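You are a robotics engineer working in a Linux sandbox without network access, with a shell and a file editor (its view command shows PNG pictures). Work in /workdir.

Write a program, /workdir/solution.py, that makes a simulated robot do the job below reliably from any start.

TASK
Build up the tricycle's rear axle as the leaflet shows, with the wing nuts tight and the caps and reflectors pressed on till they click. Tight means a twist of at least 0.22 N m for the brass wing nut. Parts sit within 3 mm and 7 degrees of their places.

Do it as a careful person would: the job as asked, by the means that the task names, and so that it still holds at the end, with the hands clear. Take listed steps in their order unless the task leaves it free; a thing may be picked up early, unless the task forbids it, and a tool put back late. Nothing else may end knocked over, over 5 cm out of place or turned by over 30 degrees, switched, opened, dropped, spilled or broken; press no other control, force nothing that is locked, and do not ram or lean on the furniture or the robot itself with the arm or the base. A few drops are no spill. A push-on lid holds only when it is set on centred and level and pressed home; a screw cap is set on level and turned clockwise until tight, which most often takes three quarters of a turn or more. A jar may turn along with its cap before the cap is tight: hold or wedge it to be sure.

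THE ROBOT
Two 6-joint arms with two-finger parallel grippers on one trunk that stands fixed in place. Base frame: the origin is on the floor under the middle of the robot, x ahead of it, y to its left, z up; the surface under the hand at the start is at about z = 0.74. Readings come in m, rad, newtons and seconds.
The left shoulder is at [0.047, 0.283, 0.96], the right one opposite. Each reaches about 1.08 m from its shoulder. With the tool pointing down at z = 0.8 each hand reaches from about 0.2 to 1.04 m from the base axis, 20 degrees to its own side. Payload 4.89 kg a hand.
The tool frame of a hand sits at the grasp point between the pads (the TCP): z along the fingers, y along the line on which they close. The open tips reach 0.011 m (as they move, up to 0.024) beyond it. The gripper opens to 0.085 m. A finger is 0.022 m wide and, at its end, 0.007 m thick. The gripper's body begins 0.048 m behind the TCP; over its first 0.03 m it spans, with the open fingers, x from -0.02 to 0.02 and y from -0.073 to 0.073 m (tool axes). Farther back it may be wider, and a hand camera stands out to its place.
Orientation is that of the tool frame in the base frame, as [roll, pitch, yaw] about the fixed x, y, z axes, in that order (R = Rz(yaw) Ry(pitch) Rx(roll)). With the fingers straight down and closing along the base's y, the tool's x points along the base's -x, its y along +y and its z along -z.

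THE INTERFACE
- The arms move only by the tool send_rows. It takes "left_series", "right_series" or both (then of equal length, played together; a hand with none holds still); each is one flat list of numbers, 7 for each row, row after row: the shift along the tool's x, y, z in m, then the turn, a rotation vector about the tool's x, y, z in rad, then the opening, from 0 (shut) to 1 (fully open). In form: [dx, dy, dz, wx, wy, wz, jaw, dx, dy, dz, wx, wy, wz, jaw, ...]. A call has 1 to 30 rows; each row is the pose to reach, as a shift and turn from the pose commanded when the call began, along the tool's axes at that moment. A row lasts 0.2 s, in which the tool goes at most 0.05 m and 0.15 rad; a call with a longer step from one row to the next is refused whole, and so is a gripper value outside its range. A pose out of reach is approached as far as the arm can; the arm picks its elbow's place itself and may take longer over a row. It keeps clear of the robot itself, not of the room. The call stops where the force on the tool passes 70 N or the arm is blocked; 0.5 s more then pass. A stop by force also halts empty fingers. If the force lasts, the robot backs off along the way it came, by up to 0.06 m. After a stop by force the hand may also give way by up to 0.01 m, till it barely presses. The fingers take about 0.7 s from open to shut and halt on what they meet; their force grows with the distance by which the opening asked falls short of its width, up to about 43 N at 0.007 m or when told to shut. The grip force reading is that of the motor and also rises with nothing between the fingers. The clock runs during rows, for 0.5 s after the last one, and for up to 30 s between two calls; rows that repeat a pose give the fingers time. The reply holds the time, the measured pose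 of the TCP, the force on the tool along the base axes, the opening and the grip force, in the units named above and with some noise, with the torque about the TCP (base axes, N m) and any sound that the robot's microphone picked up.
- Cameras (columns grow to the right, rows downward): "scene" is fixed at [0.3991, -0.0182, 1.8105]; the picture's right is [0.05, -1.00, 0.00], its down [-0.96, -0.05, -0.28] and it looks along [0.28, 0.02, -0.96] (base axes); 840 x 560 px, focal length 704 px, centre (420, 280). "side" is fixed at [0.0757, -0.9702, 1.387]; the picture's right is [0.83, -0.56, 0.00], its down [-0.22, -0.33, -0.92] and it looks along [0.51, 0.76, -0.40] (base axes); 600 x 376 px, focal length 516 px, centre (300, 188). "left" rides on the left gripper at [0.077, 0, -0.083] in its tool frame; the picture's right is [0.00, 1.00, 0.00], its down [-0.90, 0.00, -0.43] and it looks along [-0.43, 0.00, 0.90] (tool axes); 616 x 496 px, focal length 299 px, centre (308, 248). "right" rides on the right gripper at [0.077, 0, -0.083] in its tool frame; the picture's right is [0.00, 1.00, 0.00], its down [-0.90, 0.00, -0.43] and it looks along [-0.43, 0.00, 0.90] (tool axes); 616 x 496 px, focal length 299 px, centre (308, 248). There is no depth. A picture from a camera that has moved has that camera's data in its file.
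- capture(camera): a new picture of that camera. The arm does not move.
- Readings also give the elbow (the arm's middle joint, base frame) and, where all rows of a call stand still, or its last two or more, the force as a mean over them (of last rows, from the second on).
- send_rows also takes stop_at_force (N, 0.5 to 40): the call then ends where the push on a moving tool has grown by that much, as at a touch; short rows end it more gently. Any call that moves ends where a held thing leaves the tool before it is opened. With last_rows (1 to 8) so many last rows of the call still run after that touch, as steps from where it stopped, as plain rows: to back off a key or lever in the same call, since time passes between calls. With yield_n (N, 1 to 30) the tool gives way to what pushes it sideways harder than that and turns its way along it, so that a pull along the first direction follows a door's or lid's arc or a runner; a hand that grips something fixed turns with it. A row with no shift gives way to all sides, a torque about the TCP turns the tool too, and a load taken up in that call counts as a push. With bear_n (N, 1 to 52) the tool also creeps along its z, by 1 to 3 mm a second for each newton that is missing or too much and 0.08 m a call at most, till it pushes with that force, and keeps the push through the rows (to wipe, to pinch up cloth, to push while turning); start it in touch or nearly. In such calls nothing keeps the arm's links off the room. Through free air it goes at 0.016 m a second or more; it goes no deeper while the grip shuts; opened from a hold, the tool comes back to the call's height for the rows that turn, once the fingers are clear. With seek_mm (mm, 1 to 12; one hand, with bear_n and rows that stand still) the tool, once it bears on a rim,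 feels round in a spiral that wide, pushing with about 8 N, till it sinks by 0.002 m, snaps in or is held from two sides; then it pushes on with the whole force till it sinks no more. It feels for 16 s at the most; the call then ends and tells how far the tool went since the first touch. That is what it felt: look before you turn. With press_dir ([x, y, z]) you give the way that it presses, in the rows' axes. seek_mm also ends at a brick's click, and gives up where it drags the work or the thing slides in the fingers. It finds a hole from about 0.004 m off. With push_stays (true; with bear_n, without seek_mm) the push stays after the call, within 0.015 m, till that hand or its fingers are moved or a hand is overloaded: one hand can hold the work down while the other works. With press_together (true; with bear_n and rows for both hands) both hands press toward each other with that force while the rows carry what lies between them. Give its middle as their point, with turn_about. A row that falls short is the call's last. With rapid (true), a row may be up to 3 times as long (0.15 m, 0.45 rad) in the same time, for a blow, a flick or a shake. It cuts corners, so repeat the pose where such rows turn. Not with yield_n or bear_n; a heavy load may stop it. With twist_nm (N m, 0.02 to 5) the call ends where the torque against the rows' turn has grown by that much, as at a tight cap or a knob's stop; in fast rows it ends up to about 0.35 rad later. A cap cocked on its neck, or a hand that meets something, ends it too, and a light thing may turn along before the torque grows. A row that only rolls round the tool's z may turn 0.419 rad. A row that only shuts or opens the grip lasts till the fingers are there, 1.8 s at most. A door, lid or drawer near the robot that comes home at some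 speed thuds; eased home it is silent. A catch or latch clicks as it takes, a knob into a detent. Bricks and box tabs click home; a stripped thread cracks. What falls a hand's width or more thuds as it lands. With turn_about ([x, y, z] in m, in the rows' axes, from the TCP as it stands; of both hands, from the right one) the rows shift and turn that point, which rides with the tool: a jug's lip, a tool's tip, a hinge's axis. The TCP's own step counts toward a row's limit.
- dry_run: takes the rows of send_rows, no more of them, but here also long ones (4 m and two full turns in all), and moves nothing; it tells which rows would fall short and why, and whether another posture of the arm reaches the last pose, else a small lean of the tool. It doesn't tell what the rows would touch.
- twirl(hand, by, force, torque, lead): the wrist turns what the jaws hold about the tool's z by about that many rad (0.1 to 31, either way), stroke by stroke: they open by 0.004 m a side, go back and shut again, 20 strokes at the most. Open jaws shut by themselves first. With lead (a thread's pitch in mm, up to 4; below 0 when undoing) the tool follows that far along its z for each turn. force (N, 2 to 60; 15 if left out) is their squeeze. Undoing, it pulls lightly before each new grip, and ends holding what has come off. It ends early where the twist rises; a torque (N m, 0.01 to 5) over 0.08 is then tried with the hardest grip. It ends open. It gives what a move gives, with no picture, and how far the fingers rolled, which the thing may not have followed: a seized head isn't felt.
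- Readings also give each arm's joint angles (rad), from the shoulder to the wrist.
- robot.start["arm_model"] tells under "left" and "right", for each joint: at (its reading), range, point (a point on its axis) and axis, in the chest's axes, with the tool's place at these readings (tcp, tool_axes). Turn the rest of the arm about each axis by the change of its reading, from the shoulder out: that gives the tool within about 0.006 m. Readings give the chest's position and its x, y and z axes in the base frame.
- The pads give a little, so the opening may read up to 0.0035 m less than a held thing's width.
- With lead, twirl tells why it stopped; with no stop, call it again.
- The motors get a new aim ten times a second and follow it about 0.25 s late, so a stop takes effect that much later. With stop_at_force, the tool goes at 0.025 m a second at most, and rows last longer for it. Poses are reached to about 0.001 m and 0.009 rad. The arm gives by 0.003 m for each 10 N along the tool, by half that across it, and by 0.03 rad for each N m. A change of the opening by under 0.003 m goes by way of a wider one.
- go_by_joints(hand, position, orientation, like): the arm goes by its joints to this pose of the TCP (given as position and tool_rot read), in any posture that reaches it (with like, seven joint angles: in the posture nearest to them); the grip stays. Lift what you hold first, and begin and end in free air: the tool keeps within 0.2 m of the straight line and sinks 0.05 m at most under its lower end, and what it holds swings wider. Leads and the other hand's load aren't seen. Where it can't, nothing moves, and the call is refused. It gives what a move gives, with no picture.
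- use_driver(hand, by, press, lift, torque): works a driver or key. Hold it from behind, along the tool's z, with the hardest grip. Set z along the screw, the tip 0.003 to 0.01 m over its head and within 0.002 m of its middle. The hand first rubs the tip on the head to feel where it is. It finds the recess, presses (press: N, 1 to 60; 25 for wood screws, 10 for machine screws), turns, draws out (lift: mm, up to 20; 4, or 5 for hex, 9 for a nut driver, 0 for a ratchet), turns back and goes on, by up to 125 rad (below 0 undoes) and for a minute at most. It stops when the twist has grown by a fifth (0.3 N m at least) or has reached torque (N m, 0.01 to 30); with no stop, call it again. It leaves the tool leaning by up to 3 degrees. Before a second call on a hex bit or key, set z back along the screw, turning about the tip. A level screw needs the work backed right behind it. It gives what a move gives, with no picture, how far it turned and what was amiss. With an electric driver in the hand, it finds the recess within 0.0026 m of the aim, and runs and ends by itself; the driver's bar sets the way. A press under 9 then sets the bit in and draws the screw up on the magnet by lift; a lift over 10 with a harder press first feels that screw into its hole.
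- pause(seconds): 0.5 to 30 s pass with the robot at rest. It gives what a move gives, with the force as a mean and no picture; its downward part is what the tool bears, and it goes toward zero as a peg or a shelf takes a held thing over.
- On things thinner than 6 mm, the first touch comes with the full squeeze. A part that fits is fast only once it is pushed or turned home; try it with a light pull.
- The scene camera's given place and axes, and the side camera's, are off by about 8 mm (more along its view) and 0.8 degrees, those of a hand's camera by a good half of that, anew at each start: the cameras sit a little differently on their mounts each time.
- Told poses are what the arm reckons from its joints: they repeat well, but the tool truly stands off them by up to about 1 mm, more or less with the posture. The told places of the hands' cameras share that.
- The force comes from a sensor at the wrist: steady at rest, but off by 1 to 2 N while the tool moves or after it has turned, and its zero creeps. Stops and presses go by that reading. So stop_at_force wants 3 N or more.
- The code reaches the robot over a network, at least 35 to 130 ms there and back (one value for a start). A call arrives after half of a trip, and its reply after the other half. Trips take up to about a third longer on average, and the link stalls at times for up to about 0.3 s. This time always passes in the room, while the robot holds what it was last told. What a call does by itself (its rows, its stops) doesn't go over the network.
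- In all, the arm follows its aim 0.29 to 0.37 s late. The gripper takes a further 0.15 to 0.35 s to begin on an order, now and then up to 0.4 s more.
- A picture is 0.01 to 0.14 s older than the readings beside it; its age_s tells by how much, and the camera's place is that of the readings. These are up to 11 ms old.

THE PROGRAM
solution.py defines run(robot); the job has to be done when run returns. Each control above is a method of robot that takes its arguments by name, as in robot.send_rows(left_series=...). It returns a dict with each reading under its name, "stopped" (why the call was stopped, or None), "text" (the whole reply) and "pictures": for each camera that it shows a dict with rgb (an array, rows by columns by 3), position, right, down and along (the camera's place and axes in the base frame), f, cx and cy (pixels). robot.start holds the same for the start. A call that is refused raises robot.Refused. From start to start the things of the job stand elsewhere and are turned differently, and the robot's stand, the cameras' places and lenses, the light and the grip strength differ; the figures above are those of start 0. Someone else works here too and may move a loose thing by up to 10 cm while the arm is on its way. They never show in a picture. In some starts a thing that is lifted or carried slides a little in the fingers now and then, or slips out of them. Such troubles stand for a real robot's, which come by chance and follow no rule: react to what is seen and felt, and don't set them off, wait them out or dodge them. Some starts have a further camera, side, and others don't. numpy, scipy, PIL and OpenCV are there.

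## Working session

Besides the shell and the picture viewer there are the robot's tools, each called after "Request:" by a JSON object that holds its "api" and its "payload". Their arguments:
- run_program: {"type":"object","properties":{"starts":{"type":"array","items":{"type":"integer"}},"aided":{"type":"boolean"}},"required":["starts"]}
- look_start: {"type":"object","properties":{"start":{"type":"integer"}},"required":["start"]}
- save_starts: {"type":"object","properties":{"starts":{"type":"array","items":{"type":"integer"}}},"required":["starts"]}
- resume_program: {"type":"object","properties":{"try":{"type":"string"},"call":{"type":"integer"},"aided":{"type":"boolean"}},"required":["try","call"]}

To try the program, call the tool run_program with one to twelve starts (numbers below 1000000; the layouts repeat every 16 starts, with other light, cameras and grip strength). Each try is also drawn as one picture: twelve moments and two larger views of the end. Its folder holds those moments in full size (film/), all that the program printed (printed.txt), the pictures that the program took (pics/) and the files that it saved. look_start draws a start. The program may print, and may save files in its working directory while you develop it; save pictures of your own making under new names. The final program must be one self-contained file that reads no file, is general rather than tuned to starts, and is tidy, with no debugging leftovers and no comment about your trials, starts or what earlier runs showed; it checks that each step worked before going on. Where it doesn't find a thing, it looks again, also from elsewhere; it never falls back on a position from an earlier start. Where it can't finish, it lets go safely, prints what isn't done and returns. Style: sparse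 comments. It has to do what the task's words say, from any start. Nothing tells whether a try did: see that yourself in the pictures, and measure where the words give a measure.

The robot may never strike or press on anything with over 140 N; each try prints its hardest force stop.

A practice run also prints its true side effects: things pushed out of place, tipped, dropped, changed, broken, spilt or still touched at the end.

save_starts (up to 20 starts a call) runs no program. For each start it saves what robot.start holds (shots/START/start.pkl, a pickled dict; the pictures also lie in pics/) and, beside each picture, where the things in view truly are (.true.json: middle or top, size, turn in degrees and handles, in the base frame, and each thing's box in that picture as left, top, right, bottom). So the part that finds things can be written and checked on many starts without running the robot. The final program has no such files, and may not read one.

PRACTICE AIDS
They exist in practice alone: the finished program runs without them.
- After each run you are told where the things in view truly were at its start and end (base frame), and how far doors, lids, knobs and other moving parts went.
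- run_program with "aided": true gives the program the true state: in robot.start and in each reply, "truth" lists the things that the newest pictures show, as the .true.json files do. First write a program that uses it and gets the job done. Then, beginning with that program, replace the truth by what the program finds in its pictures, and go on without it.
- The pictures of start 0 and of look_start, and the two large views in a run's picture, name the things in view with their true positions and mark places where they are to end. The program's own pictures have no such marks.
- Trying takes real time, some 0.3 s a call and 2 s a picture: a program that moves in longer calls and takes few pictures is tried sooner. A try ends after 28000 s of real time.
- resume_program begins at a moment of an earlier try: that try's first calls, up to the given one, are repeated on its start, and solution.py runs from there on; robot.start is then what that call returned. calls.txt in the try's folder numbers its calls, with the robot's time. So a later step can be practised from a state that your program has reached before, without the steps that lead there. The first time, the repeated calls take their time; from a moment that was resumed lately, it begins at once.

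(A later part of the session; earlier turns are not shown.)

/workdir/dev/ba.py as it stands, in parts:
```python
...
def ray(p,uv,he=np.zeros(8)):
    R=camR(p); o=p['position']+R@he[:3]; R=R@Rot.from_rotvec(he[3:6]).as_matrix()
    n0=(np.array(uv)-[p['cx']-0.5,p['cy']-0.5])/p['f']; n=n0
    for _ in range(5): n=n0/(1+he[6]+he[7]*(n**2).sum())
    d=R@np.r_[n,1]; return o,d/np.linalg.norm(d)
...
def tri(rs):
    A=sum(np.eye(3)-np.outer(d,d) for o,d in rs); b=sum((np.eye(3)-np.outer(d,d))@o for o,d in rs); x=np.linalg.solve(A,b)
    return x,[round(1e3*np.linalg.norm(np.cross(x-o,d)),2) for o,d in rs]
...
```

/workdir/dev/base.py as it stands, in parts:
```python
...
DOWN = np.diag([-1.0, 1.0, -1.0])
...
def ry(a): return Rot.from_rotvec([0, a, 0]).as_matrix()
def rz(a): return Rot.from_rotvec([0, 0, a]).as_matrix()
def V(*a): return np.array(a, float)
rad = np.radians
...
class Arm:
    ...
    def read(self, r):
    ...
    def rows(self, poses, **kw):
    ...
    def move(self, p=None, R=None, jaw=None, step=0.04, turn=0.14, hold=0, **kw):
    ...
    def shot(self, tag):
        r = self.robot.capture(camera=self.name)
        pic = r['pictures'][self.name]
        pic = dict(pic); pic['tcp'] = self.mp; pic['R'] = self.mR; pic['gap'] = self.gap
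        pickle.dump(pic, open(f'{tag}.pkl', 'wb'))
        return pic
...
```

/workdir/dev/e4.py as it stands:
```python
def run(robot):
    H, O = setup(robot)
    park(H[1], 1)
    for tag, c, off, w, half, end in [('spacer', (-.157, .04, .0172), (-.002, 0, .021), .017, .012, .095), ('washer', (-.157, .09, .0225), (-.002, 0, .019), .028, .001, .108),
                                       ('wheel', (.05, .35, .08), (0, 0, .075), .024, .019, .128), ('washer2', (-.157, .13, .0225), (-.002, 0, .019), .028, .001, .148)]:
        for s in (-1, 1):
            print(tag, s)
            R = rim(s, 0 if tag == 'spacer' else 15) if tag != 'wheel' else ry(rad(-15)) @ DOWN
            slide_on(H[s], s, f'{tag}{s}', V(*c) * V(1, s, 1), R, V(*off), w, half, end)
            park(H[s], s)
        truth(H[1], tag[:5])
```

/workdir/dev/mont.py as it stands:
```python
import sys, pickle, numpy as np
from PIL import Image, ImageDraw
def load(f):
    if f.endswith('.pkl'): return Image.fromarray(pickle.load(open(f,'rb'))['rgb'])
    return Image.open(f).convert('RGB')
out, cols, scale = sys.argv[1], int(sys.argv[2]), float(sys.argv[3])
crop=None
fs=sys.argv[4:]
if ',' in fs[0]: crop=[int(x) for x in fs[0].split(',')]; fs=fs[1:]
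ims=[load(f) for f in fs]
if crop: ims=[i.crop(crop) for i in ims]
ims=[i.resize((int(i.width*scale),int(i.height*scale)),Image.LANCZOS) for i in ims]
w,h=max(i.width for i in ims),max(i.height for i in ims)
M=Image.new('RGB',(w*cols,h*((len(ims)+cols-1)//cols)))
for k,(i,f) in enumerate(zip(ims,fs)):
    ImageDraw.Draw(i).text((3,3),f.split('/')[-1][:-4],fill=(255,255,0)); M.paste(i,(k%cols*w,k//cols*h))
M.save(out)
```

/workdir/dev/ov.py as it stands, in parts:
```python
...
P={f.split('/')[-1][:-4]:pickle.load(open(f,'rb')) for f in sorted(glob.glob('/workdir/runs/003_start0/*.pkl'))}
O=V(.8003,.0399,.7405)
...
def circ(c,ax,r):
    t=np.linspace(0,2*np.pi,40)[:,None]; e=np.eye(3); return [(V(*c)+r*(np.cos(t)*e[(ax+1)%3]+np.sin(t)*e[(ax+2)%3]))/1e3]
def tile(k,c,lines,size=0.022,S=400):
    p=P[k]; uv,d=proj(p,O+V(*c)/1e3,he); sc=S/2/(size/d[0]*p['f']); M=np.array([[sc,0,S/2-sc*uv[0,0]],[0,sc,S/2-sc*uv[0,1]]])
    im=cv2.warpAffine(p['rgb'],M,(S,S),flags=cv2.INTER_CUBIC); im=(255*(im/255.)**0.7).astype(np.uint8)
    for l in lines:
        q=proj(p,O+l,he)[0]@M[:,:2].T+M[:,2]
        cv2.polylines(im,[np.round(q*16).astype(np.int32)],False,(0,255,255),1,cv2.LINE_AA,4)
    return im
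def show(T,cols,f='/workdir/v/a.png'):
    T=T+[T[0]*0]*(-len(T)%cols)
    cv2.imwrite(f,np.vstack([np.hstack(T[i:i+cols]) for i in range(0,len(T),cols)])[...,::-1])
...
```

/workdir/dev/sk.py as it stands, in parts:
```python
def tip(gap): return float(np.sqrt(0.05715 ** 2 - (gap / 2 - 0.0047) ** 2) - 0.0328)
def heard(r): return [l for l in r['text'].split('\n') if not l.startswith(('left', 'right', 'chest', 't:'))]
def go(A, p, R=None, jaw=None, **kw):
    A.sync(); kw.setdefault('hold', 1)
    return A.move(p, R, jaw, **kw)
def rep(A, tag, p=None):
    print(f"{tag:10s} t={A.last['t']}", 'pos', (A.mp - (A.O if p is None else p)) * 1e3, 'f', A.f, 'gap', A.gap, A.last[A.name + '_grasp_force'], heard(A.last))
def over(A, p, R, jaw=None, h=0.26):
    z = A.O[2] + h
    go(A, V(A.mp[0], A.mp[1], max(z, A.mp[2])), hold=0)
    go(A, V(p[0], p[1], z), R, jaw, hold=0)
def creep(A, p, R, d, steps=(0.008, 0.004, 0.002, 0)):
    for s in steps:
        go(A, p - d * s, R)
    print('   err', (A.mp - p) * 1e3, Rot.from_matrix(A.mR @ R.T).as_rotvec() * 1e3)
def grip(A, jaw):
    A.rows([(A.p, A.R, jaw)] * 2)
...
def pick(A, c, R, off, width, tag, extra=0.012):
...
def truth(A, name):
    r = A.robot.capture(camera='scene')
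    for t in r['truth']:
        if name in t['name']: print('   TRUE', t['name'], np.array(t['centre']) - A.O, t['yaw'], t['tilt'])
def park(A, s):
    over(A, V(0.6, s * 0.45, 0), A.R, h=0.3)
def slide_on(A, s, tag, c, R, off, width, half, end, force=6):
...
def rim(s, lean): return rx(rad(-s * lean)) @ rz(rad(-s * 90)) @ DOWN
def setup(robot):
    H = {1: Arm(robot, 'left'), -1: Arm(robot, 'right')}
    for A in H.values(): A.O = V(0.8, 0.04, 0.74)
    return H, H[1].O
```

```bash
cd /workdir/runs/006_start0 && sed -n 10,17p printed.txt | cut -c1-400; python3 /workdir/dev/mont.py /workdir/v/a.png 5 1.6 208,200,408,400 spacer1_[01].pkl spacer-1_[013].pkl washer-1_[0124].pkl washer2-1_3.pkl wheel-1_[0124].pkl washer2-1_4.pkl
```

```text
spacer 1
   err [-0.1 -0.4 -0.2] [-1.981   5.5994 -6.8019]
grip       t=49.2 pos [-0.1 -0.4 -0.3] f [-2.9  4.2  1.1] gap 0.0163 43.3 []
lift       t=51.5 pos [-0.2 -0.3 30.4] f [-2.2  4.7  0.3] gap 0.0 32.1 []
   err [ 0.1    -0.3579  0.2978] [-2.9994 -5.593   0.2121]
pre        t=59.6 pos [0.1    1.6421 0.2978] f [-2.5  5.3  1.1] gap 0.0 32.1 []
enter      t=62.2 pos [ 0.5    -3.5579  0.3978] f [0.6 0.6 0.8] gap 0.0 32.1 ["stopped in row 9 (left hand): the force on the tool changed by as much as was asked; the commanded pose now lies on the row's line, as far along as the tool got"]
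   centre [-0.0024  0.1834  0.1004]
```

View /workdir/v/a.png

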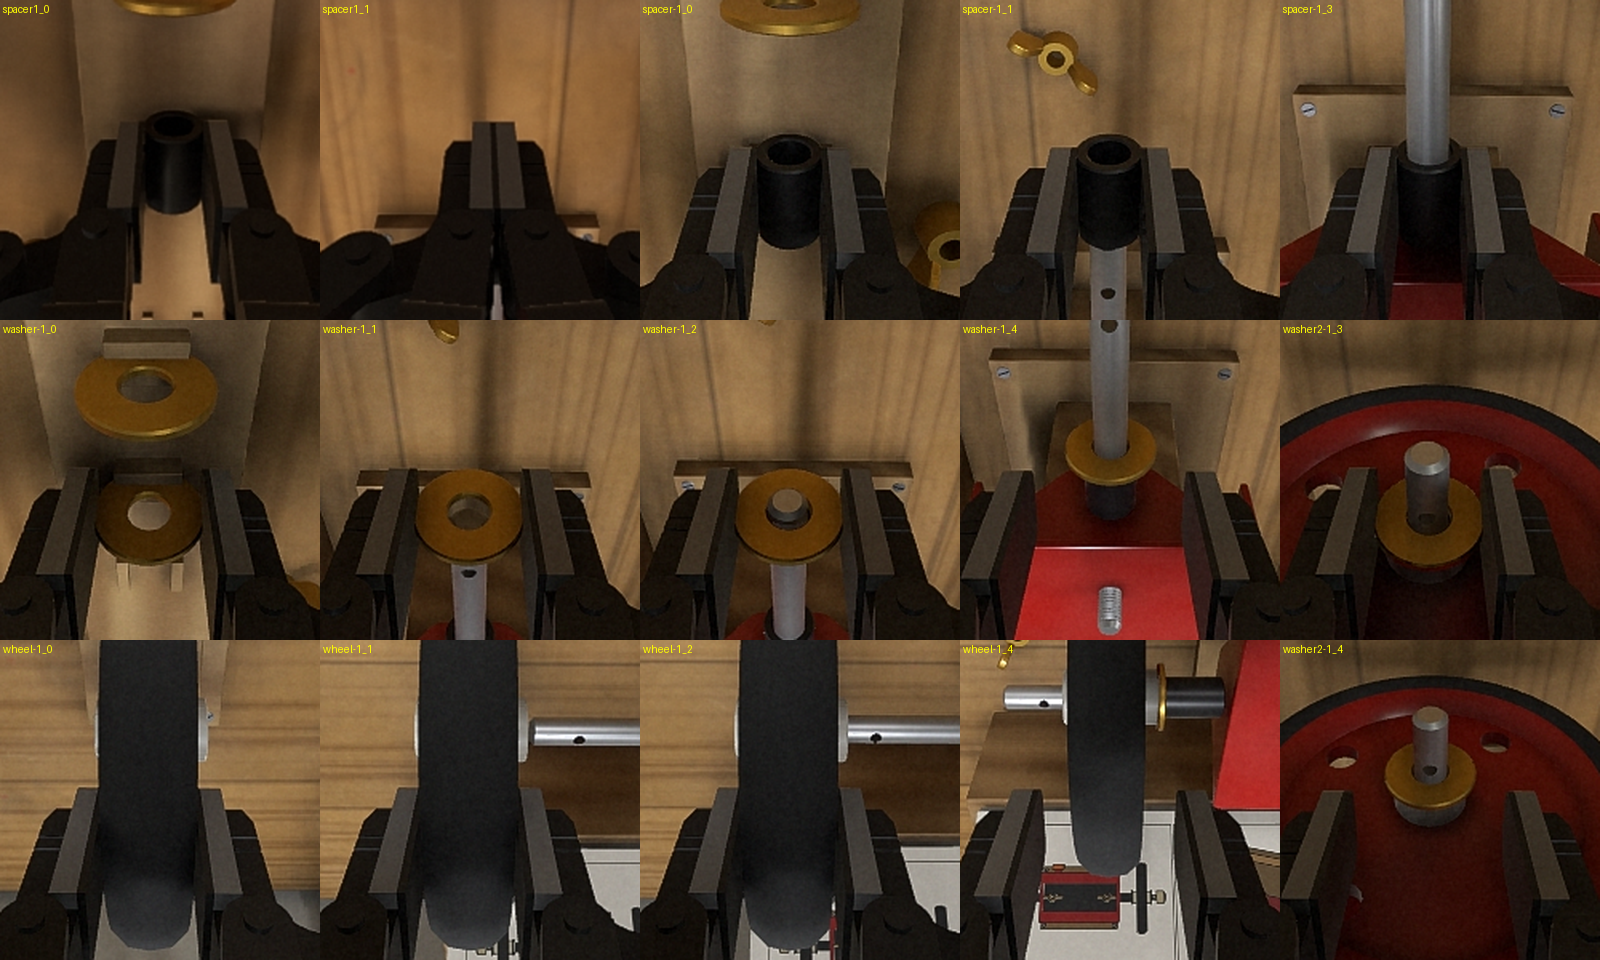

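```bash
cd /workdir
cat > dev/ov2.py <<'EOF'
import sys; sys.path.insert(0,'/workdir/dev')
from ov import *
def R3(k,u,v): return ray(P[k],((u%560+.5)/4-.5+238,(v+.5)/4-.5+190),he)
c,e=tri([R3('nut_a',267,265),R3('nut_b',829,258),R3('nut_c',1384,268)]); print(c,c-O,e)
a,e=tri([R3('nut_a',375,378),R3('nut_b',955,325),R3('nut_c',1405,388)]); print(a-c,e)
b,e=tri([R3('nut_a',138,218),R3('nut_b',700,346),R3('nut_c',1350,275)]); print(b-c,e)
yaw=np.arctan2(*(a-b)[1::-1]); print(np.degrees(yaw))
ex=rz(yaw)[:,0]; n=rz(yaw)[:,1]; base=V(c[0],c[1],O[2])
for u,v in [(888,198),(975,216),(986,230),(992,305),(980,325),(955,328),(930,320),(890,262),(765,209),(684,243),(675,258),(668,322),(680,340),(720,340),(735,330),(775,265)]:
    o,d=R3('nut_b',u,v); sg=np.sign((o-base)@n); X=o+d*((base+sg*n*0.0018-o)@n)/(d@n)-base; print(round(X@ex*1e3,1),round(X[2]*1e3,1))
W=[(7,4.5),(18.8,10.5),(20.3,13),(20.3,20),(18.5,22.7),(14.5,23),(12.5,21.5),(6.5,12)]
B=(base-O)*1e3
L=circ(B,2,8.5)+circ(B+V(0,0,12),2,7.2)+circ(B+V(0,0,12),2,4)
for s in (1,-1):
  for t in (1.8,-1.8): L+=[np.array([B+ex*s*r+n*t+V(0,0,z) for r,z in W])/1e3]
show([tile(k,B+V(0,0,12),L,0.025) for k in ('nut_a','nut_b','nut_c','rack_b')],4)
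EOF
python3 dev/ov2.py
```

```text
[0.5967 0.026  0.751 ] [-0.2036 -0.0139  0.0105] [np.float64(0.14), np.float64(0.11), np.float64(0.17)]
[0.0097 0.0123 0.0105] [np.float64(0.59), np.float64(0.33), np.float64(0.39)]
[-0.0104 -0.0138  0.0103] [np.float64(0.52), np.float64(0.62), np.float64(0.15)]
52.38186436025339
8.2 3.4
19.2 7.5
20.5 9.6
20.6 20.0
19.0 22.5
16.0 22.7
13.0 21.3
8.3 12.8
-8.2 3.1
-19.1 7.0
-20.2 9.1
-20.5 18.3
-18.7 21.0
-13.4 21.5
-11.5 20.3
-6.6 11.6
```

View /workdir/v/a.png

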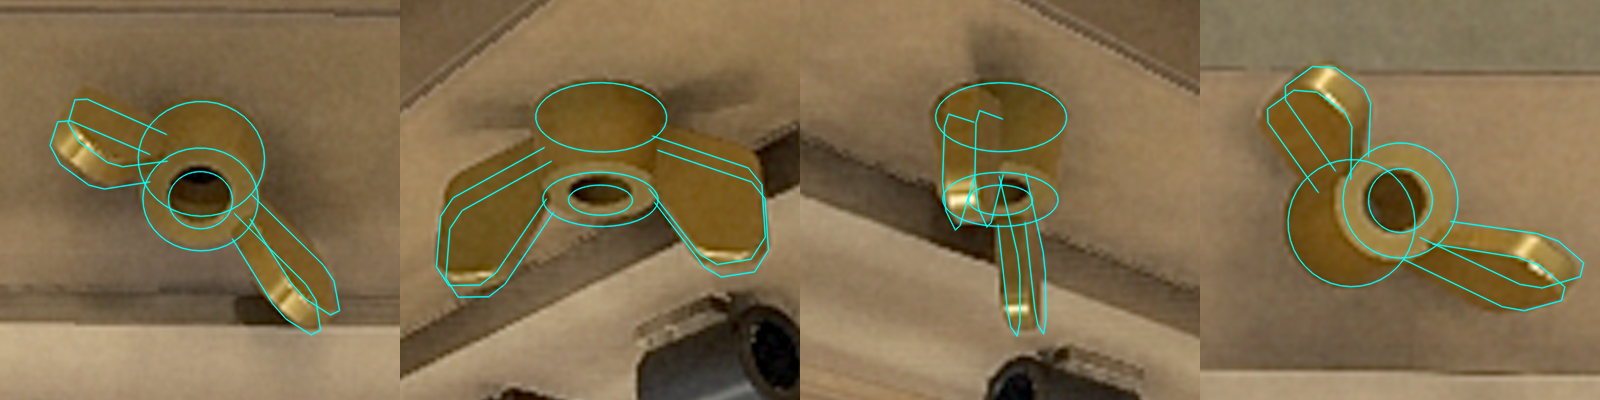

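```bash
cd /workdir
cat > dev/e5.py <<'EOF'
def run(robot):
    H, O = setup(robot)
    for s in (-1, 1):
        A = H[s]; R = rim(s, 15 if s < 0 else 25); tag = f'pin{s}'; print(tag)
        off = pick(A, O + V(-0.1, -0.325 + s * 0.05, 0.042), R, V(-0.004, 0, 0.02), 0.009, tag)
        p = O + V(-0.003, s * 0.158, 0.105 + 0.031) - R @ off
        over(A, p, R)
        creep(A, p + Z * 0.003, R, -Z, (0.013, 0.004, 0)); rep(A, 'pre', p); A.shot(tag + '_1')
        A.move(A.p - Z * 0.025, step=0.002, stop_at_force=4); rep(A, 'enter', p); A.shot(tag + '_2')
        grip(A, 0.02 / 0.085); go(A, A.mp - A.mR[:, 2] * 0.03, step=0.01); A.shot(tag + '_4')
        park(A, s)
    truth(A, 'pin')
    for s in (-1, 1):
        print('cap', s)
        slide_on(H[s], s, f'cap{s}', V(-.157, s * .1795, .0215), rim(s, 15), V(-.002, 0, .02), .026, .0095, .17)
        park(H[s], s)
    truth(A, 'cap')
    A = H[1]; R = rim(1, 0); tag = 'tread'; print(tag)
    off = pick(A, O + V(-0.14, 0.325, 0.024), R, V(0, 0, tip(0.056) - 0.003), 0.056, tag)
    p = O + V(-0.003, 0, 0.134) - R @ off
    over(A, p, R)
    creep(A, p + Z * 0.003, R, -Z, (0.013, 0.004, 0)); rep(A, 'pre', p); A.shot(tag + '_1')
    A.move(A.p - Z * 0.022, step=0.002, stop_at_force=4); rep(A, 'enter', p); A.shot(tag + '_2')
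    grip(A, 0.066 / 0.085); go(A, A.mp - A.mR[:, 2] * 0.03, step=0.01); A.shot(tag + '_4')
    park(A, 1)
    truth(A, 'tread')
    for s in (-1, 1):
        A = H[s]; R = ry(rad(-25)) @ DOWN; tag = f'refl{s}'; print(tag)
        off = pick(A, O + V(-0.158, -0.325 + s * 0.055, 0.021), R, V(-0.004, 0, 0.02), 0.025, tag)
        p = O + V(-0.065 - 0.0055, s * 0.048, 0.1027) - R @ off
        d = V(1, 0, 0)
        over(A, p - d * 0.015, R)
        creep(A, p - d * 0.002, R, d, (0.013, 0.004, 0)); rep(A, 'pre', p); A.shot(tag + '_1')
        A.move(A.p + d * 0.012, step=0.001, stop_at_force=4); rep(A, 'enter', p)
        A.rows([(A.p, A.R, 0)] * 10, bear_n=30, press_dir=list(A.R.T @ d)); rep(A, 'press', p); A.shot(tag + '_2')
        A.move(A.p - d * 0.004); rep(A, 'relax', p)
        grip(A, 0.035 / 0.085); go(A, A.mp - A.mR[:, 2] * 0.03, step=0.01); A.shot(tag + '_4')
        park(A, s)
    truth(A, 'refl')
EOF
sed -i "s/def heard(r): return \[l for/def heard(r): return [l.replace('the force on the tool changed by as much as was asked; the commanded pose now lies on the row\\\\'s line, as far along as the tool got', 'TOUCH') for/" dev/sk.py
cat dev/base.py dev/sk.py dev/e5.py > solution.py; python3 -c "import ast;ast.parse(open('solution.py').read())"
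```

```text
(no output)
```

Request:
{"api": "resume_program", "payload": {"try": "006_start0", "call": 197, "aided": true}}

```text
start 0: the program ran to its end; ended at 501 s after 165 calls; force stops 0; side effects: none; picture: runs/007_start0/film.png
truly, at the start (base frame, m): axle spacer middle [0.643, 0.08, 0.757], turned 0.0 degrees; axle washer middle [0.643, 0.13, 0.763], turned 0.0 degrees; axle washer middle [0.643, 0.17, 0.763], turned 0.0 degrees; repainted wheel middle [0.85, 0.39, 0.82], turned 0.0 degrees; linch pin middle [0.7, -0.235, 0.772], turned -90.0 degrees; axle spacer middle [0.643, 0.0, 0.757], turned 0.0 degrees; axle washer middle [0.643, -0.05, 0.763], turned 0.0 degrees; axle washer middle [0.643, -0.09, 0.763], turned 0.0 degrees; repainted wheel middle [0.85, -0.31, 0.82], turned 0.0 degrees; linch pin middle [0.7, -0.335, 0.772], turned -90.0 degrees; rubber tread middle [0.66, 0.365, 0.764], turned -90.0 degrees; axle cap middle [0.643, 0.219, 0.762], turned 0.0 degrees; tail reflector middle [0.642, -0.23, 0.761], turned -90.0 degrees; brass wing nut middle [0.821, -0.148, 0.751], turned 147.0 degrees; axle cap middle [0.643, -0.14, 0.762], turned 0.0 degrees; tail reflector middle [0.642, -0.34, 0.761], turned -90.0 degrees
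truly, at the end (base frame, m): axle spacer middle [0.643, 0.08, 0.758], turned 180.0 degrees; axle washer middle [0.797, 0.142, 0.84], turned 0.0 degrees; axle washer middle [0.797, 0.182, 0.84], turned 0.0 degrees; repainted wheel middle [0.797, 0.162, 0.839], turned 0.0 degrees; linch pin middle [0.797, 0.198, 0.846], turned -90.0 degrees; axle spacer middle [0.797, -0.057, 0.84], turned 0.0 degrees; axle washer middle [0.797, -0.071, 0.84], turned 0.0 degrees; axle washer middle [0.797, -0.111, 0.84], turned 0.0 degrees; repainted wheel middle [0.797, -0.091, 0.84], turned 0.0 degrees; linch pin middle [0.796, -0.118, 0.846], turned -90.0 degrees; rubber tread middle [0.797, 0.04, 0.861], turned -90.0 degrees; axle cap middle [0.797, 0.213, 0.84], turned 0.0 degrees; tail reflector middle [0.735, 0.088, 0.842], turned -90.0 degrees; brass wing nut middle [0.821, -0.148, 0.751], turned 147.0 degrees; axle cap middle [0.797, -0.133, 0.84], turned 0.0 degrees; tail reflector middle [0.735, -0.008, 0.842], turned -90.0 degrees
 -2.1 -0.9] gap 0.0253 42.8 ['heard: snap', 'stopped in row 4 (left hand): TOUCH']
   centre [-0.0031  0.173   0.0995]
press      t=393.9 pos [ -0.1    -12.8435  -0.1211] f [-1.4 29.9 -1.7] gap 0.0253 42.9 []
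   centre [-0.0031  0.1723  0.0997]
relax      t=394.8 pos [ -0.1    -12.8435  -0.1211] f [ 0.2 18.4 -2.4] gap 0.0253 43.3 []
   TRUE axle cap [-0.003  0.173  0.1  ] 0.0 90
   TRUE axle cap [-0.003 -0.173  0.1  ] 0.0 90
tread
   err [ 0.1    -0.4    -0.3846] [-3.003  -1.587  -3.7939]
grip       t=410.7 pos [ 0.1    -0.4    -0.1846] f [ 0.6  1.1 -0.7] gap 0.056 42.6 []
lift       t=412.9 pos [-0.1    -0.4    29.2154] f [ 0.6  1.3 -1.5] gap 0.056 42.2 []
   err [ 0.5     0.3482 -0.2985] [-7.0067  2.5744  5.1946]
pre        t=421.1 pos [0.5    0.3482 2.7015] f [-0.4  0.5 -1.2] gap 0.056 42.0 []
enter      t=424.0 pos [  0.1      0.2482 -12.0985] f [ 0.7 -0.2  1.2] gap 0.056 42.4 ['stopped in row 11 (left hand): TOUCH']
   TRUE rubber tread [-0.003  0.     0.121] -90.0 0
refl-1
   err [-0.4224 -0.4    -0.2357] [-5.0696  0.3232  1.2299]
grip       t=441.7 pos [-0.4224 -0.5    -0.3357] f [-2.7 -1.   0.5] gap 0.0243 43.1 []
lift       t=443.9 pos [-0.6224 -0.5    29.7643] f [-3.  -0.6  0.2] gap 0.0243 43.1 []
   err [-0.0941 -0.1     0.2067] [-0.5369  0.3327 -1.843 ]
pre        t=452.1 pos [-2.0941 -0.1     0.2067] f [-2.9 -0.2 -0.1] gap 0.0243 43.0 []
enter      t=454.0 pos [0.2059 0.3    0.6067] f [-0.6  0.  -0.3] gap 0.0243 42.7 ['stopped in row 6 (right hand): TOUCH']
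press      t=456.7 pos [ 7.1059 -0.3    -1.3933] f [-29.1  -5.5   1.5] gap 0.0243 43.0 ['heard: snap']
relax      t=457.7 pos [ 7.1059 -0.4    -1.4933] f [-15.6  -2.4   0.7] gap 0.0243 42.4 []
refl1
   err [ 0.0776 -0.2    -0.1357] [ 6.8824  0.3199 -0.385 ]
grip       t=476.6 pos [ 0.0776 -0.2    -0.2357] f [ 2.2 -5.4  0.9] gap 0.0243 42.8 []
lift       t=478.8 pos [ 0.0776  0.1    30.6643] f [ 0.6 -5.4  0.5] gap 0.0243 43.1 []
   err [ 0.1051 -0.7     0.3028] [-5.9758  1.3371 -4.3748]
pre        t=486.9 pos [-1.8949 -0.7     0.3028] f [ 1.2 -5.3  0.8] gap 0.0243 42.7 []
enter      t=488.7 pos [ 0.4051 -0.6     0.7028] f [-0.9 -0.2 -0.4] gap 0.0243 42.2 ['stopped in row 5 (left hand): TOUCH']
press      t=491.4 pos [ 8.1051 -0.4    -1.6972] f [-29.7   4.6  -0.2] gap 0.0243 42.9 ['heard: snap']
relax      t=492.6 pos [ 7.9051 -0.4    -1.7972] f [-15.4   1.8  -2.2] gap 0.0243 42.3 []
   TRUE tail reflector [-0.065  0.048  0.102] -90.0 90
   TRUE tail reflector [-0.065 -0.048  0.102] -90.0 90
```

```bash
cd /workdir/runs/007*; cut -c1-200 printed.txt | grep -v -e ^pre -e err | head -44
```

```text
pin-1
grip       t=279.4 pos [0.2    0.4401 0.1168] f [0.6 0.5 0.8] gap 0.0083 42.6 []
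lift       t=281.6 pos [ 0.9     0.6401 30.0168] f [ 0.3  0.8 -0.3] gap 0.0083 42.5 []
enter      t=292.7 pos [ -0.4     0.297 -20.101] f [-0.3  0.4  1.2] gap 0.0083 42.8 ['stopped in row 13 (right hand): TOUCH']
pin1
grip       t=311.6 pos [-0.3    -0.2776 -0.7357] f [-0.3 -0.6  0.9] gap 0.0083 42.9 []
lift       t=313.8 pos [-0.3    -0.2776 29.4643] f [-0.2 -0.4  0.3] gap 0.0083 42.5 []
enter      t=325.9 pos [  0.       0.1578 -19.7448] f [-0.3  0.5  0.4] gap 0.0083 43.6 ['stopped in row 13 (left hand): TOUCH']
   TRUE linch pin [-0.003  0.158  0.106] -90.0 4
   TRUE linch pin [-0.004 -0.158  0.106] -90.0 6
cap -1
grip       t=341.8 pos [ 0.3    -0.3918  0.0991] f [0.2 0.  0.4] gap 0.0253 43.1 []
lift       t=344.0 pos [-0.1    -0.4918 29.6991] f [ 0.   0.3 -0.7] gap 0.0253 42.6 []
enter      t=354.9 pos [0.7    6.6277 0.15  ] f [-0.4 -0.3 -0.2] gap 0.0253 42.9 []
home       t=356.4 pos [ 0.3    11.5277 -0.35  ] f [-0.6  2.2 -1. ] gap 0.0253 42.1 ['heard: snap', 'stopped in row 4 (right hand): TOUCH']
   centre [-0.0028 -0.173   0.0996]
   centre [-0.0029 -0.1722  0.0997]
relax      t=359.9 pos [ 0.1    12.7277 -0.15  ] f [ -5.6 -18.9  -2.2] gap 0.0253 43.0 []
cap 1
grip       t=376.6 pos [-0.5    -0.4082 -0.4009] f [ 0.2  1.  -0.7] gap 0.0253 43.0 []
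lift       t=378.8 pos [-0.3    -0.1082 29.9991] f [ 0.1  0.2 -1.2] gap 0.0253 42.5 []
enter      t=389.7 pos [-0.6    -5.8435 -0.0211] f [ 0.6 -0.7  0.7] gap 0.0253 43.1 []
home       t=391.2 pos [ -0.2    -11.5435  -0.4211] f [ 0.4 -2.1 -0.9] gap 0.0253 42.8 ['heard: snap', 'stopped in row 4 (left hand): TOUCH']
   centre [-0.0031  0.173   0.0995]
   centre [-0.0031  0.1723  0.0997]
relax      t=394.8 pos [ -0.1    -12.8435  -0.1211] f [ 0.2 18.4 -2.4] gap 0.0253 43.3 []
   TRUE axle cap [-0.003  0.173  0.1  ] 0.0 90
   TRUE axle cap [-0.003 -0.173  0.1  ] 0.0 90
tread
grip       t=410.7 pos [ 0.1    -0.4    -0.1846] f [ 0.6  1.1 -0.7] gap 0.056 42.6 []
lift       t=412.9 pos [-0.1    -0.4    29.2154] f [ 0.6  1.3 -1.5] gap 0.056 42.2 []
enter      t=424.0 pos [  0.1      0.2482 -12.0985] f [ 0.7 -0.2  1.2] gap 0.056 42.4 ['stopped in row 11 (left hand): TOUCH']
   TRUE rubber tread [-0.003  0.     0.121] -90.0 0
refl-1
grip       t=441.7 pos [-0.4224 -0.5    -0.3357] f [-2.7 -1.   0.5] gap 0.0243 43.1 []
lift       t=443.9 pos [-0.6224 -0.5    29.7643] f [-3.  -0.6  0.2] gap 0.0243 43.1 []
enter      t=454.0 pos [0.2059 0.3    0.6067] f [-0.6  0.  -0.3] gap 0.0243 42.7 ['stopped in row 6 (right hand): TOUCH']
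relax      t=457.7 pos [ 7.1059 -0.4    -1.4933] f [-15.6  -2.4   0.7] gap 0.0243 42.4 []
refl1
grip       t=476.6 pos [ 0.0776 -0.2    -0.2357] f [ 2.2 -5.4  0.9] gap 0.0243 42.8 []
lift       t=478.8 pos [ 0.0776  0.1    30.6643] f [ 0.6 -5.4  0.5] gap 0.0243 43.1 []
enter      t=488.7 pos [ 0.4051 -0.6     0.7028] f [-0.9 -0.2 -0.4] gap 0.0243 42.2 ['stopped in row 5 (left hand): TOUCH']
relax      t=492.6 pos [ 7.9051 -0.4    -1.7972] f [-15.4   1.8  -2.2] gap 0.0243 42.3 []
   TRUE tail reflector [-0.065  0.048  0.102] -90.0 90
```

```bash
cd /workdir
cat > dev/e6.py <<'EOF'
def run(robot):
    H, O = setup(robot)
    park(H[-1], -1)
    A = H[1]; R = rim(1, 0); tag = 'tread'; print(tag)
    off = pick(A, O + V(-0.14, 0.325, 0.024), R, V(0, 0, tip(0.056) - 0.003), 0.056, tag)
    p = O + V(-0.003, 0, 0.134) - R @ off
    over(A, p, R)
    creep(A, p + Z * 0.003, R, -Z, (0.013, 0.004, 0))
    A.move(A.p - Z * 0.022, step=0.002, stop_at_force=4); rep(A, 'enter', p)
    grip(A, 0.066 / 0.085); go(A, A.mp - A.mR[:, 2] * 0.03, step=0.01); A.shot(tag + '_4')
    park(A, 1)
    A = H[-1]; tag = 'nut'
    R = rz(rad(52.4)) @ DOWN
    off = pick(A, V(0.5964, 0.026, 0.74), R, V(0, 0, 0.0275), 0.017, tag, 0.008)
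    R = rz(rad(90)) @ DOWN
    p = O + V(-0.003, -0.058, 0.131) - R @ off
    over(A, p, R)
    creep(A, p + Z * 0.004, R, -Z, (0.013, 0.004, 0)); rep(A, 'pre', p); A.shot(tag + '_1')
    A.move(A.p - Z * 0.012, step=0.001, stop_at_force=4); rep(A, 'enter', p); A.shot(tag + '_2')
    A.move(None, rz(rad(-85)) @ DOWN, turn=0.3, bear_n=5); rep(A, 'turn', p); print(A.tq, A.q); A.shot(tag + '_3')
    for i in range(4):
        r = robot.twirl(hand='right', by=12, force=15, torque=0.3, lead=1.25); A.read(r); rep(A, 'twirl', p); print(A.tq, A.q)
        A.shot(tag + f'_t{i}')
        if 'tight' in r['text'] or r['stopped']: break
EOF
cat dev/base.py dev/sk.py dev/e6.py > solution.py
```

```text
(no output)
```

Request:
{"api": "run_program", "payload": {"starts": [0], "aided": true}}

```text
start 0: the program ran to its end; ended at 282 s after 47 calls; force stops 0; side effects: none; picture: runs/008_start0/film.png
truly, at the start (base frame, m): axle spacer middle [0.643, 0.08, 0.757], turned 0.0 degrees; axle washer middle [0.643, 0.13, 0.763], turned 0.0 degrees; axle washer middle [0.643, 0.17, 0.763], turned 0.0 degrees; repainted wheel middle [0.85, 0.39, 0.82], turned 0.0 degrees; linch pin middle [0.7, -0.235, 0.772], turned -90.0 degrees; axle spacer middle [0.643, 0.0, 0.757], turned 0.0 degrees; axle washer middle [0.643, -0.05, 0.763], turned 0.0 degrees; axle washer middle [0.643, -0.09, 0.763], turned 0.0 degrees; repainted wheel middle [0.85, -0.31, 0.82], turned 0.0 degrees; linch pin middle [0.7, -0.335, 0.772], turned -90.0 degrees; rubber tread middle [0.66, 0.365, 0.764], turned -90.0 degrees; axle cap middle [0.643, 0.219, 0.762], turned 0.0 degrees; tail reflector middle [0.642, -0.23, 0.761], turned -90.0 degrees; brass wing nut middle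 [0.821, -0.148, 0.751], turned 147.0 degrees; axle cap middle [0.643, -0.14, 0.762], turned 0.0 degrees; tail reflector middle [0.642, -0.34, 0.761], turned -90.0 degrees
truly, at the end (base frame, m): axle spacer middle [0.643, 0.08, 0.757], turned 0.0 degrees; axle washer middle [0.643, 0.13, 0.763], turned 0.0 degrees; axle washer middle [0.643, 0.17, 0.763], turned 0.0 degrees; repainted wheel middle [0.85, 0.39, 0.82], turned 0.0 degrees; linch pin middle [0.7, -0.235, 0.772], turned -90.0 degrees; axle spacer middle [0.643, 0.0, 0.757], turned 0.0 degrees; axle washer middle [0.643, -0.05, 0.763], turned 0.0 degrees; axle washer middle [0.643, -0.09, 0.763], turned 0.0 degrees; repainted wheel middle [0.85, -0.31, 0.82], turned 0.0 degrees; linch pin middle [0.7, -0.335, 0.772], turned -90.0 degrees; rubber tread middle [0.797, 0.04, 0.861], turned -90.0 degrees; axle cap middle [0.643, 0.219, 0.762], turned 0.0 degrees; tail reflector middle [0.642, -0.23, 0.761], turned -90.0 degrees; brass wing nut middle [0.821, -0.148, 0.751], turned 147.0 degrees; axle cap middle [0.643, -0.14, 0.762], turned 0.0 degrees; tail reflector middle [0.642, -0.34, 0.761], turned -90.0 degrees
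tread
   err [ 0.2     0.7    -0.3846] [ 0.001  -1.5927  1.2037]
grip       t=13.3 pos [ 0.2     0.7    -0.1846] f [-2.5  4.4  1.8] gap 0.056 42.3 []
lift       t=15.5 pos [ 0.1     0.4    29.9154] f [-2.6  4.3  0.6] gap 0.056 42.8 []
   err [0.8    0.2002 0.1003] [-7.0018  1.5849  2.1981]
enter      t=26.5 pos [ -0.3      0.0002 -12.0997] f [0.3 0.8 0.2] gap 0.056 42.7 ['stopped in row 11 (left hand): TOUCH']
   err [ 1.1 -0.4  4.7] [-2.4442 -6.4412 -1.9665]
grip       t=44.0 pos [ 1.5 -0.6  3.1] f [ 4.3 -2.9 11.1] gap 0.0173 42.1 []
lift       t=46.2 pos [ 0.   0.4 28.3] f [ 1.9  0.6 -1.1] gap 0.0173 42.5 []
   err [ 0.1     0.1556 -0.3855] [ 7.0014 -0.3836  6.7949]
pre        t=53.7 pos [0.1    0.1556 3.6145] f [ 3.3  1.  -0.5] gap 0.0173 42.5 []
enter      t=56.2 pos [ 0.2    -0.2444  0.4145] f [-0.1  0.1  1.2] gap 0.0166 42.7 ['stopped in row 8 (right hand): TOUCH']
turn       t=59.2 pos [ 0.2    -1.4444 -0.3855] f [-6.5 -7.2  4.4] gap 0.0166 43.0 []
[ 0.33 -0.88  0.05] [0.339 0.942 0.    0.798 1.735 1.576 1.829]
twirl      t=109.0 pos [ 0.4    -1.1444 -0.8855] f [-4.7 -2.2  0.8] gap 0.0259 0.1 ['fingers rolled: 12.008', 'strokes: 5']
[ 0.39 -0.78  0.  ] [0.337 0.944 0.    0.796 1.731 1.567 1.258]
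twirl      t=160.6 pos [ 0.3    -0.8444 -1.5855] f [-3.5 -1.8  0.5] gap 0.025 0.1 ['fingers rolled: 12.008', 'strokes: 5']
[ 0.31 -0.58  0.  ] [0.335 0.942 0.    0.799 1.735 1.56  0.693]
twirl      t=212.1 pos [ 0.7    -0.6444 -2.2855] f [-2.  -1.4  0.5] gap 0.025 0.1 ['fingers rolled: 12.008', 'strokes: 6']
[ 0.23 -0.32  0.01] [0.335 0.949 0.    0.787 1.721 1.557 0.133]
twirl      t=282.4 pos [ 0.5    -0.7444 -2.5855] f [-1.2 -1.   0.8] gap 0.025 0.1 ['fingers rolled: 12.008', 'strokes: 9']
[ 0.18 -0.17  0.01] [ 0.337  0.956  0.     0.771  1.703  1.564 -0.435]
```

```bash
cd /workdir/runs/008_start0; python3 /workdir/dev/mont.py /workdir/v/a.png 4 2.4 228,220,388,380 nut_[0123].pkl nut_t?.pkl
```

```text
(no output)
```

View /workdir/v/a.png

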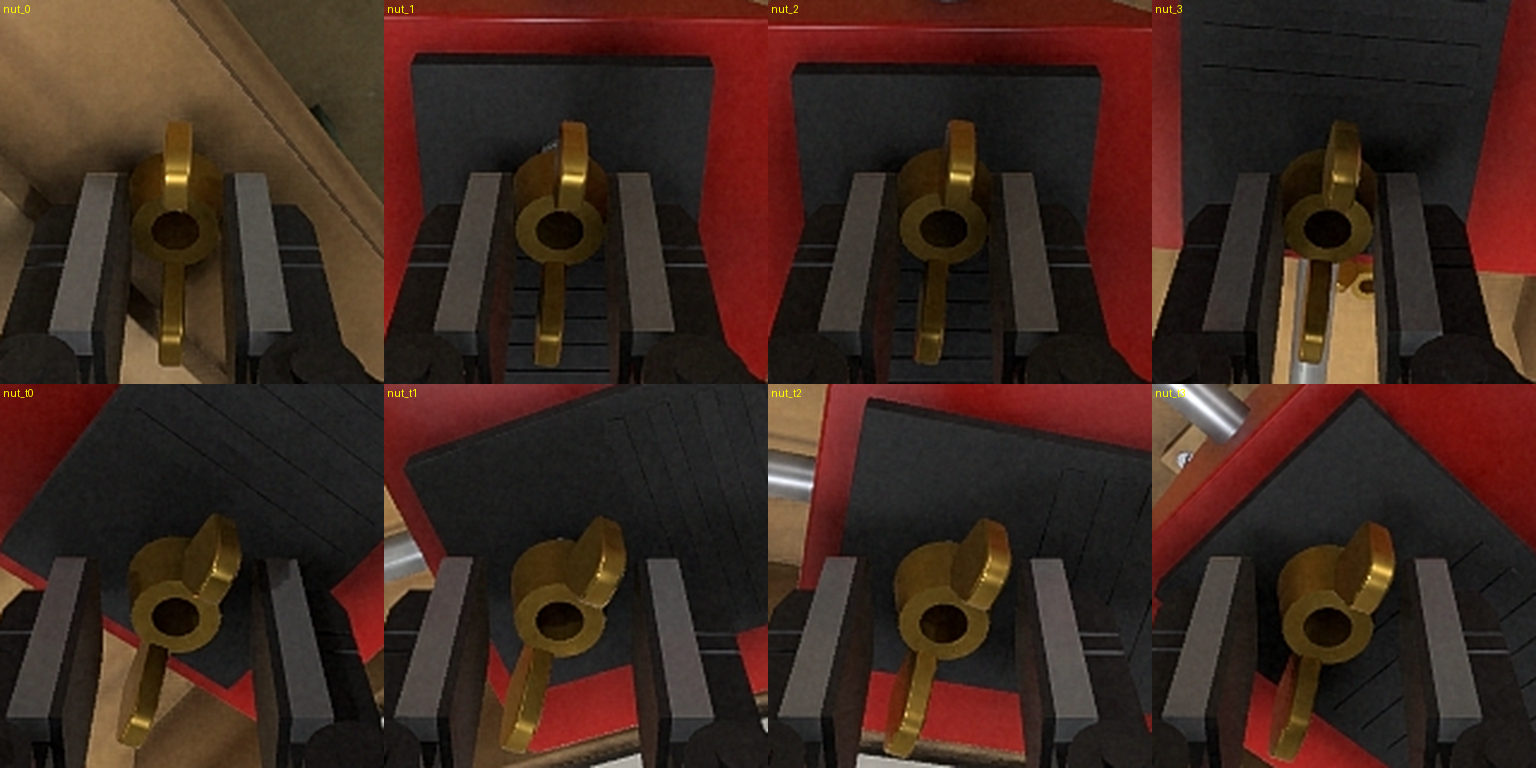

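```bash
cd /workdir && sed -n 33,42p runs/008_start0/calls.txt; cat > dev/e7.py <<'EOF'
def run(robot):
    H, O = setup(robot)
    A = H[-1]; tag = 'nut'
    p = O + V(-0.003, -0.058, 0); p[2] = A.mp[2]
    def Ry(a): return rz(rad(a)) @ DOWN
    A.jaw = 0
    grip(A, 0.052 / 0.085)
    go(A, p + Z * 0.001, Ry(-85)); rep(A, 'open', p)
    go(A, p + Z * 0.001, Ry(-85)); rep(A, 'open', p)
    def roll(a, b, jaw, step): return [(A.p, Ry(x), jaw) for x in np.linspace(a, b, int(np.ceil(abs(a - b) / step)) + 1)[1:]]
    def ang(): return np.degrees(np.arctan2(-A.mR[1, 0], -A.mR[0, 0]))
    a = -85
    for i in range(16):
        A.rows(roll(a, 100, 0.052 / 0.085, 23) + [(A.p, Ry(100), 0.021 / 0.085)])
        r = A.rows(roll(100, -116, 0.021 / 0.085, 20), twist_nm=0.08); rep(A, 'stroke', p); print('    ', ang(), A.tq)
        if i % 2 == 0 or r['stopped']: A.shot(f'nut_s{i:02d}')
        if r['stopped']: break
        a = -116
        A.rows([(A.p, A.R, 0.052 / 0.085), (A.p - Z * 0.0006, A.R, 0.052 / 0.085)])
    for i in range(25):
        A.rows([(A.p, rz(rad(-3)) @ A.R, A.jaw)]); print(ang(), A.tq, A.f, heard(A.last))
        if A.tq[2] > 0.33: break
    A.shot('nut_end')
EOF
cat dev/base.py dev/sk.py dev/e7.py > solution.py
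```

```text
33 52.6 s send_rows
34 53.7 s send_rows
35 54.0 s capture
36 56.2 s send_rows
37 56.3 s capture
38 59.2 s send_rows
39 59.3 s capture
40 109.0 s twirl
41 109.1 s capture
42 160.6 s twirl
```

Request:
{"api": "resume_program", "payload": {"try": "008_start0", "call": 38, "aided": true}}

```text
start 0: the program ran to its end; ended at 171 s after 48 calls; force stops 0; side effects: tread nut is still touched; picture: runs/009_start0/film.png
truly, at the start (base frame, m): axle spacer middle [0.643, 0.08, 0.757], turned 0.0 degrees; axle washer middle [0.643, 0.13, 0.763], turned 0.0 degrees; axle washer middle [0.643, 0.17, 0.763], turned 0.0 degrees; repainted wheel middle [0.85, 0.39, 0.82], turned 0.0 degrees; linch pin middle [0.7, -0.235, 0.772], turned -90.0 degrees; axle spacer middle [0.643, 0.0, 0.757], turned 0.0 degrees; axle washer middle [0.643, -0.05, 0.763], turned 0.0 degrees; axle washer middle [0.643, -0.09, 0.763], turned 0.0 degrees; repainted wheel middle [0.85, -0.31, 0.82], turned 0.0 degrees; linch pin middle [0.7, -0.335, 0.772], turned -90.0 degrees; rubber tread middle [0.66, 0.365, 0.764], turned -90.0 degrees; axle cap middle [0.643, 0.219, 0.762], turned 0.0 degrees; tail reflector middle [0.642, -0.23, 0.761], turned -90.0 degrees; brass wing nut middle [0.821, -0.148, 0.751], turned 147.0 degrees; axle cap middle [0.643, -0.14, 0.762], turned 0.0 degrees; tail reflector middle [0.642, -0.34, 0.761], turned -90.0 degrees
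truly, at the end (base frame, m): axle spacer middle [0.643, 0.08, 0.757], turned 0.0 degrees; axle washer middle [0.643, 0.13, 0.763], turned 0.0 degrees; axle washer middle [0.643, 0.17, 0.763], turned 0.0 degrees; repainted wheel middle [0.85, 0.39, 0.82], turned 0.0 degrees; linch pin middle [0.7, -0.235, 0.772], turned -90.0 degrees; axle spacer middle [0.643, 0.0, 0.757], turned 0.0 degrees; axle washer middle [0.643, -0.05, 0.763], turned 0.0 degrees; axle washer middle [0.643, -0.09, 0.763], turned 0.0 degrees; repainted wheel middle [0.85, -0.31, 0.82], turned 0.0 degrees; linch pin middle [0.7, -0.335, 0.772], turned -90.0 degrees; rubber tread middle [0.797, 0.04, 0.861], turned -90.0 degrees; axle cap middle [0.643, 0.219, 0.762], turned 0.0 degrees; tail reflector middle [0.642, -0.23, 0.761], turned -90.0 degrees; brass wing nut middle [0.821, -0.148, 0.751], turned 147.0 degrees; axle cap middle [0.643, -0.14, 0.762], turned 0.0 degrees; tail reflector middle [0.642, -0.34, 0.761], turned -90.0 degrees
open       t=62.5 pos [-1.3  1.4 -1. ] f [-5.7 -2.3  1.1] gap 0.0528 0.1 []
open       t=63.6 pos [0.4 0.2 0.5] f [-5.4 -2.1  0.5] gap 0.0528 0.1 []
stroke     t=71.4 pos [ 0.4 -0.4  0.4] f [-8.  -3.7  1. ] gap 0.0208 0.7 []
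     -116.00061428388705 [ 0.54 -1.01  0.03]
stroke     t=81.2 pos [ 0.4 -0.2 -0.5] f [-8.1 -3.1  0.5] gap 0.0208 0.7 []
     -115.8860227248609 [ 0.49 -1.11  0.01]
stroke     t=90.5 pos [ 0.6  0.2 -0.8] f [-8.3 -2.3  0.9] gap 0.0211 0.0 []
     -115.94331850437396 [ 0.49 -1.11  0.01]
stroke     t=99.3 pos [ 0.5  0.2 -1.1] f [-8.8 -1.6 -0.5] gap 0.0211 0.4 []
     -116.00061428388705 [ 0.35 -1.03  0.02]
stroke     t=109.1 pos [ 0.6  0.3 -2.2] f [-9.1 -2.9  1.2] gap 0.0218 1.0 []
     -115.8287269453478 [ 0.49 -1.07  0.07]
stroke     t=119.1 pos [ 0.8 -0.2 -2.6] f [-9.  -2.9  0.1] gap 0.0208 0.5 []
     -116.00061428388705 [ 0.48 -1.09  0.05]
stroke     t=128.6 pos [ 0.4  0.  -2.9] f [-7.4 -2.6  0.2] gap 0.0211 1.0 []
     -115.8287269453478 [ 0.45 -1.07  0.03]
stroke     t=138.0 pos [ 0.9 -0.1 -3.4] f [-8.9 -3.2  0.3] gap 0.0211 1.1 []
     -116.00061428388705 [ 0.45 -1.06  0.02]
stroke     t=147.5 pos [ 0.6 -0.1 -4.3] f [-8.7 -2.6  0.7] gap 0.0211 0.2 []
     -116.11520584291323 [ 0.45 -1.08  0.05]
stroke     t=156.7 pos [ 0.1  0.  -4.9] f [-7.9 -2.8 -0.3] gap 0.0218 0.7 []
     -115.8860227248609 [ 0.43 -1.02  0.03]
stroke     t=164.3 pos [ 0.9  0.1 -5.7] f [-2.5 -1.5  0.1] gap 0.0218 0.0 ['stopped in row 7 (right hand): the torque grew by the amount asked; the commanded pose is now the measured one']
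     4.904097808020425 [ 0.27 -0.43  0.03]
2.61226662749713 [ 0.21 -0.49 -0.01] [-2.9 -1.   0.6] []
-0.2058438879476828 [ 0.24 -0.47  0.  ] [-2.7 -1.3  0.5] []
-3.4144075406802954 [ 0.22 -0.57  0.01] [-3.5 -1.2  0.1] []
-6.279196516334403 [ 0.24 -0.58 -0.01] [-3.2 -1.5  0.2] []
-8.97209815344928 [ 0.19 -0.61  0.25] [-3.1 -1.   0.4] []
-11.836887129103385 [ 0.22 -0.6   0.37] [-2.9 -1.2  0.1] []
```

```bash
cd /workdir/runs/009_start0; sed -n 40,50p calls.txt; python3 /workdir/dev/mont.py /workdir/v/a.png 4 2 228,220,388,380 nut_s*.pkl nut_end.pkl; python3 -c "
from PIL import Image
im=Image.open('film.png'); print(im.size); im.crop((0,im.height*55//100,im.width,im.height)).save('/workdir/v/b.png')"
```

```text
40 62.5 s send_rows
41 63.6 s send_rows
42 67.3 s send_rows
43 71.4 s send_rows
44 71.5 s capture
45 73.2 s send_rows
46 77.1 s send_rows
47 81.2 s send_rows
48 82.7 s send_rows
49 86.4 s send_rows
50 90.5 s send_rows
(1280, 1000)
```

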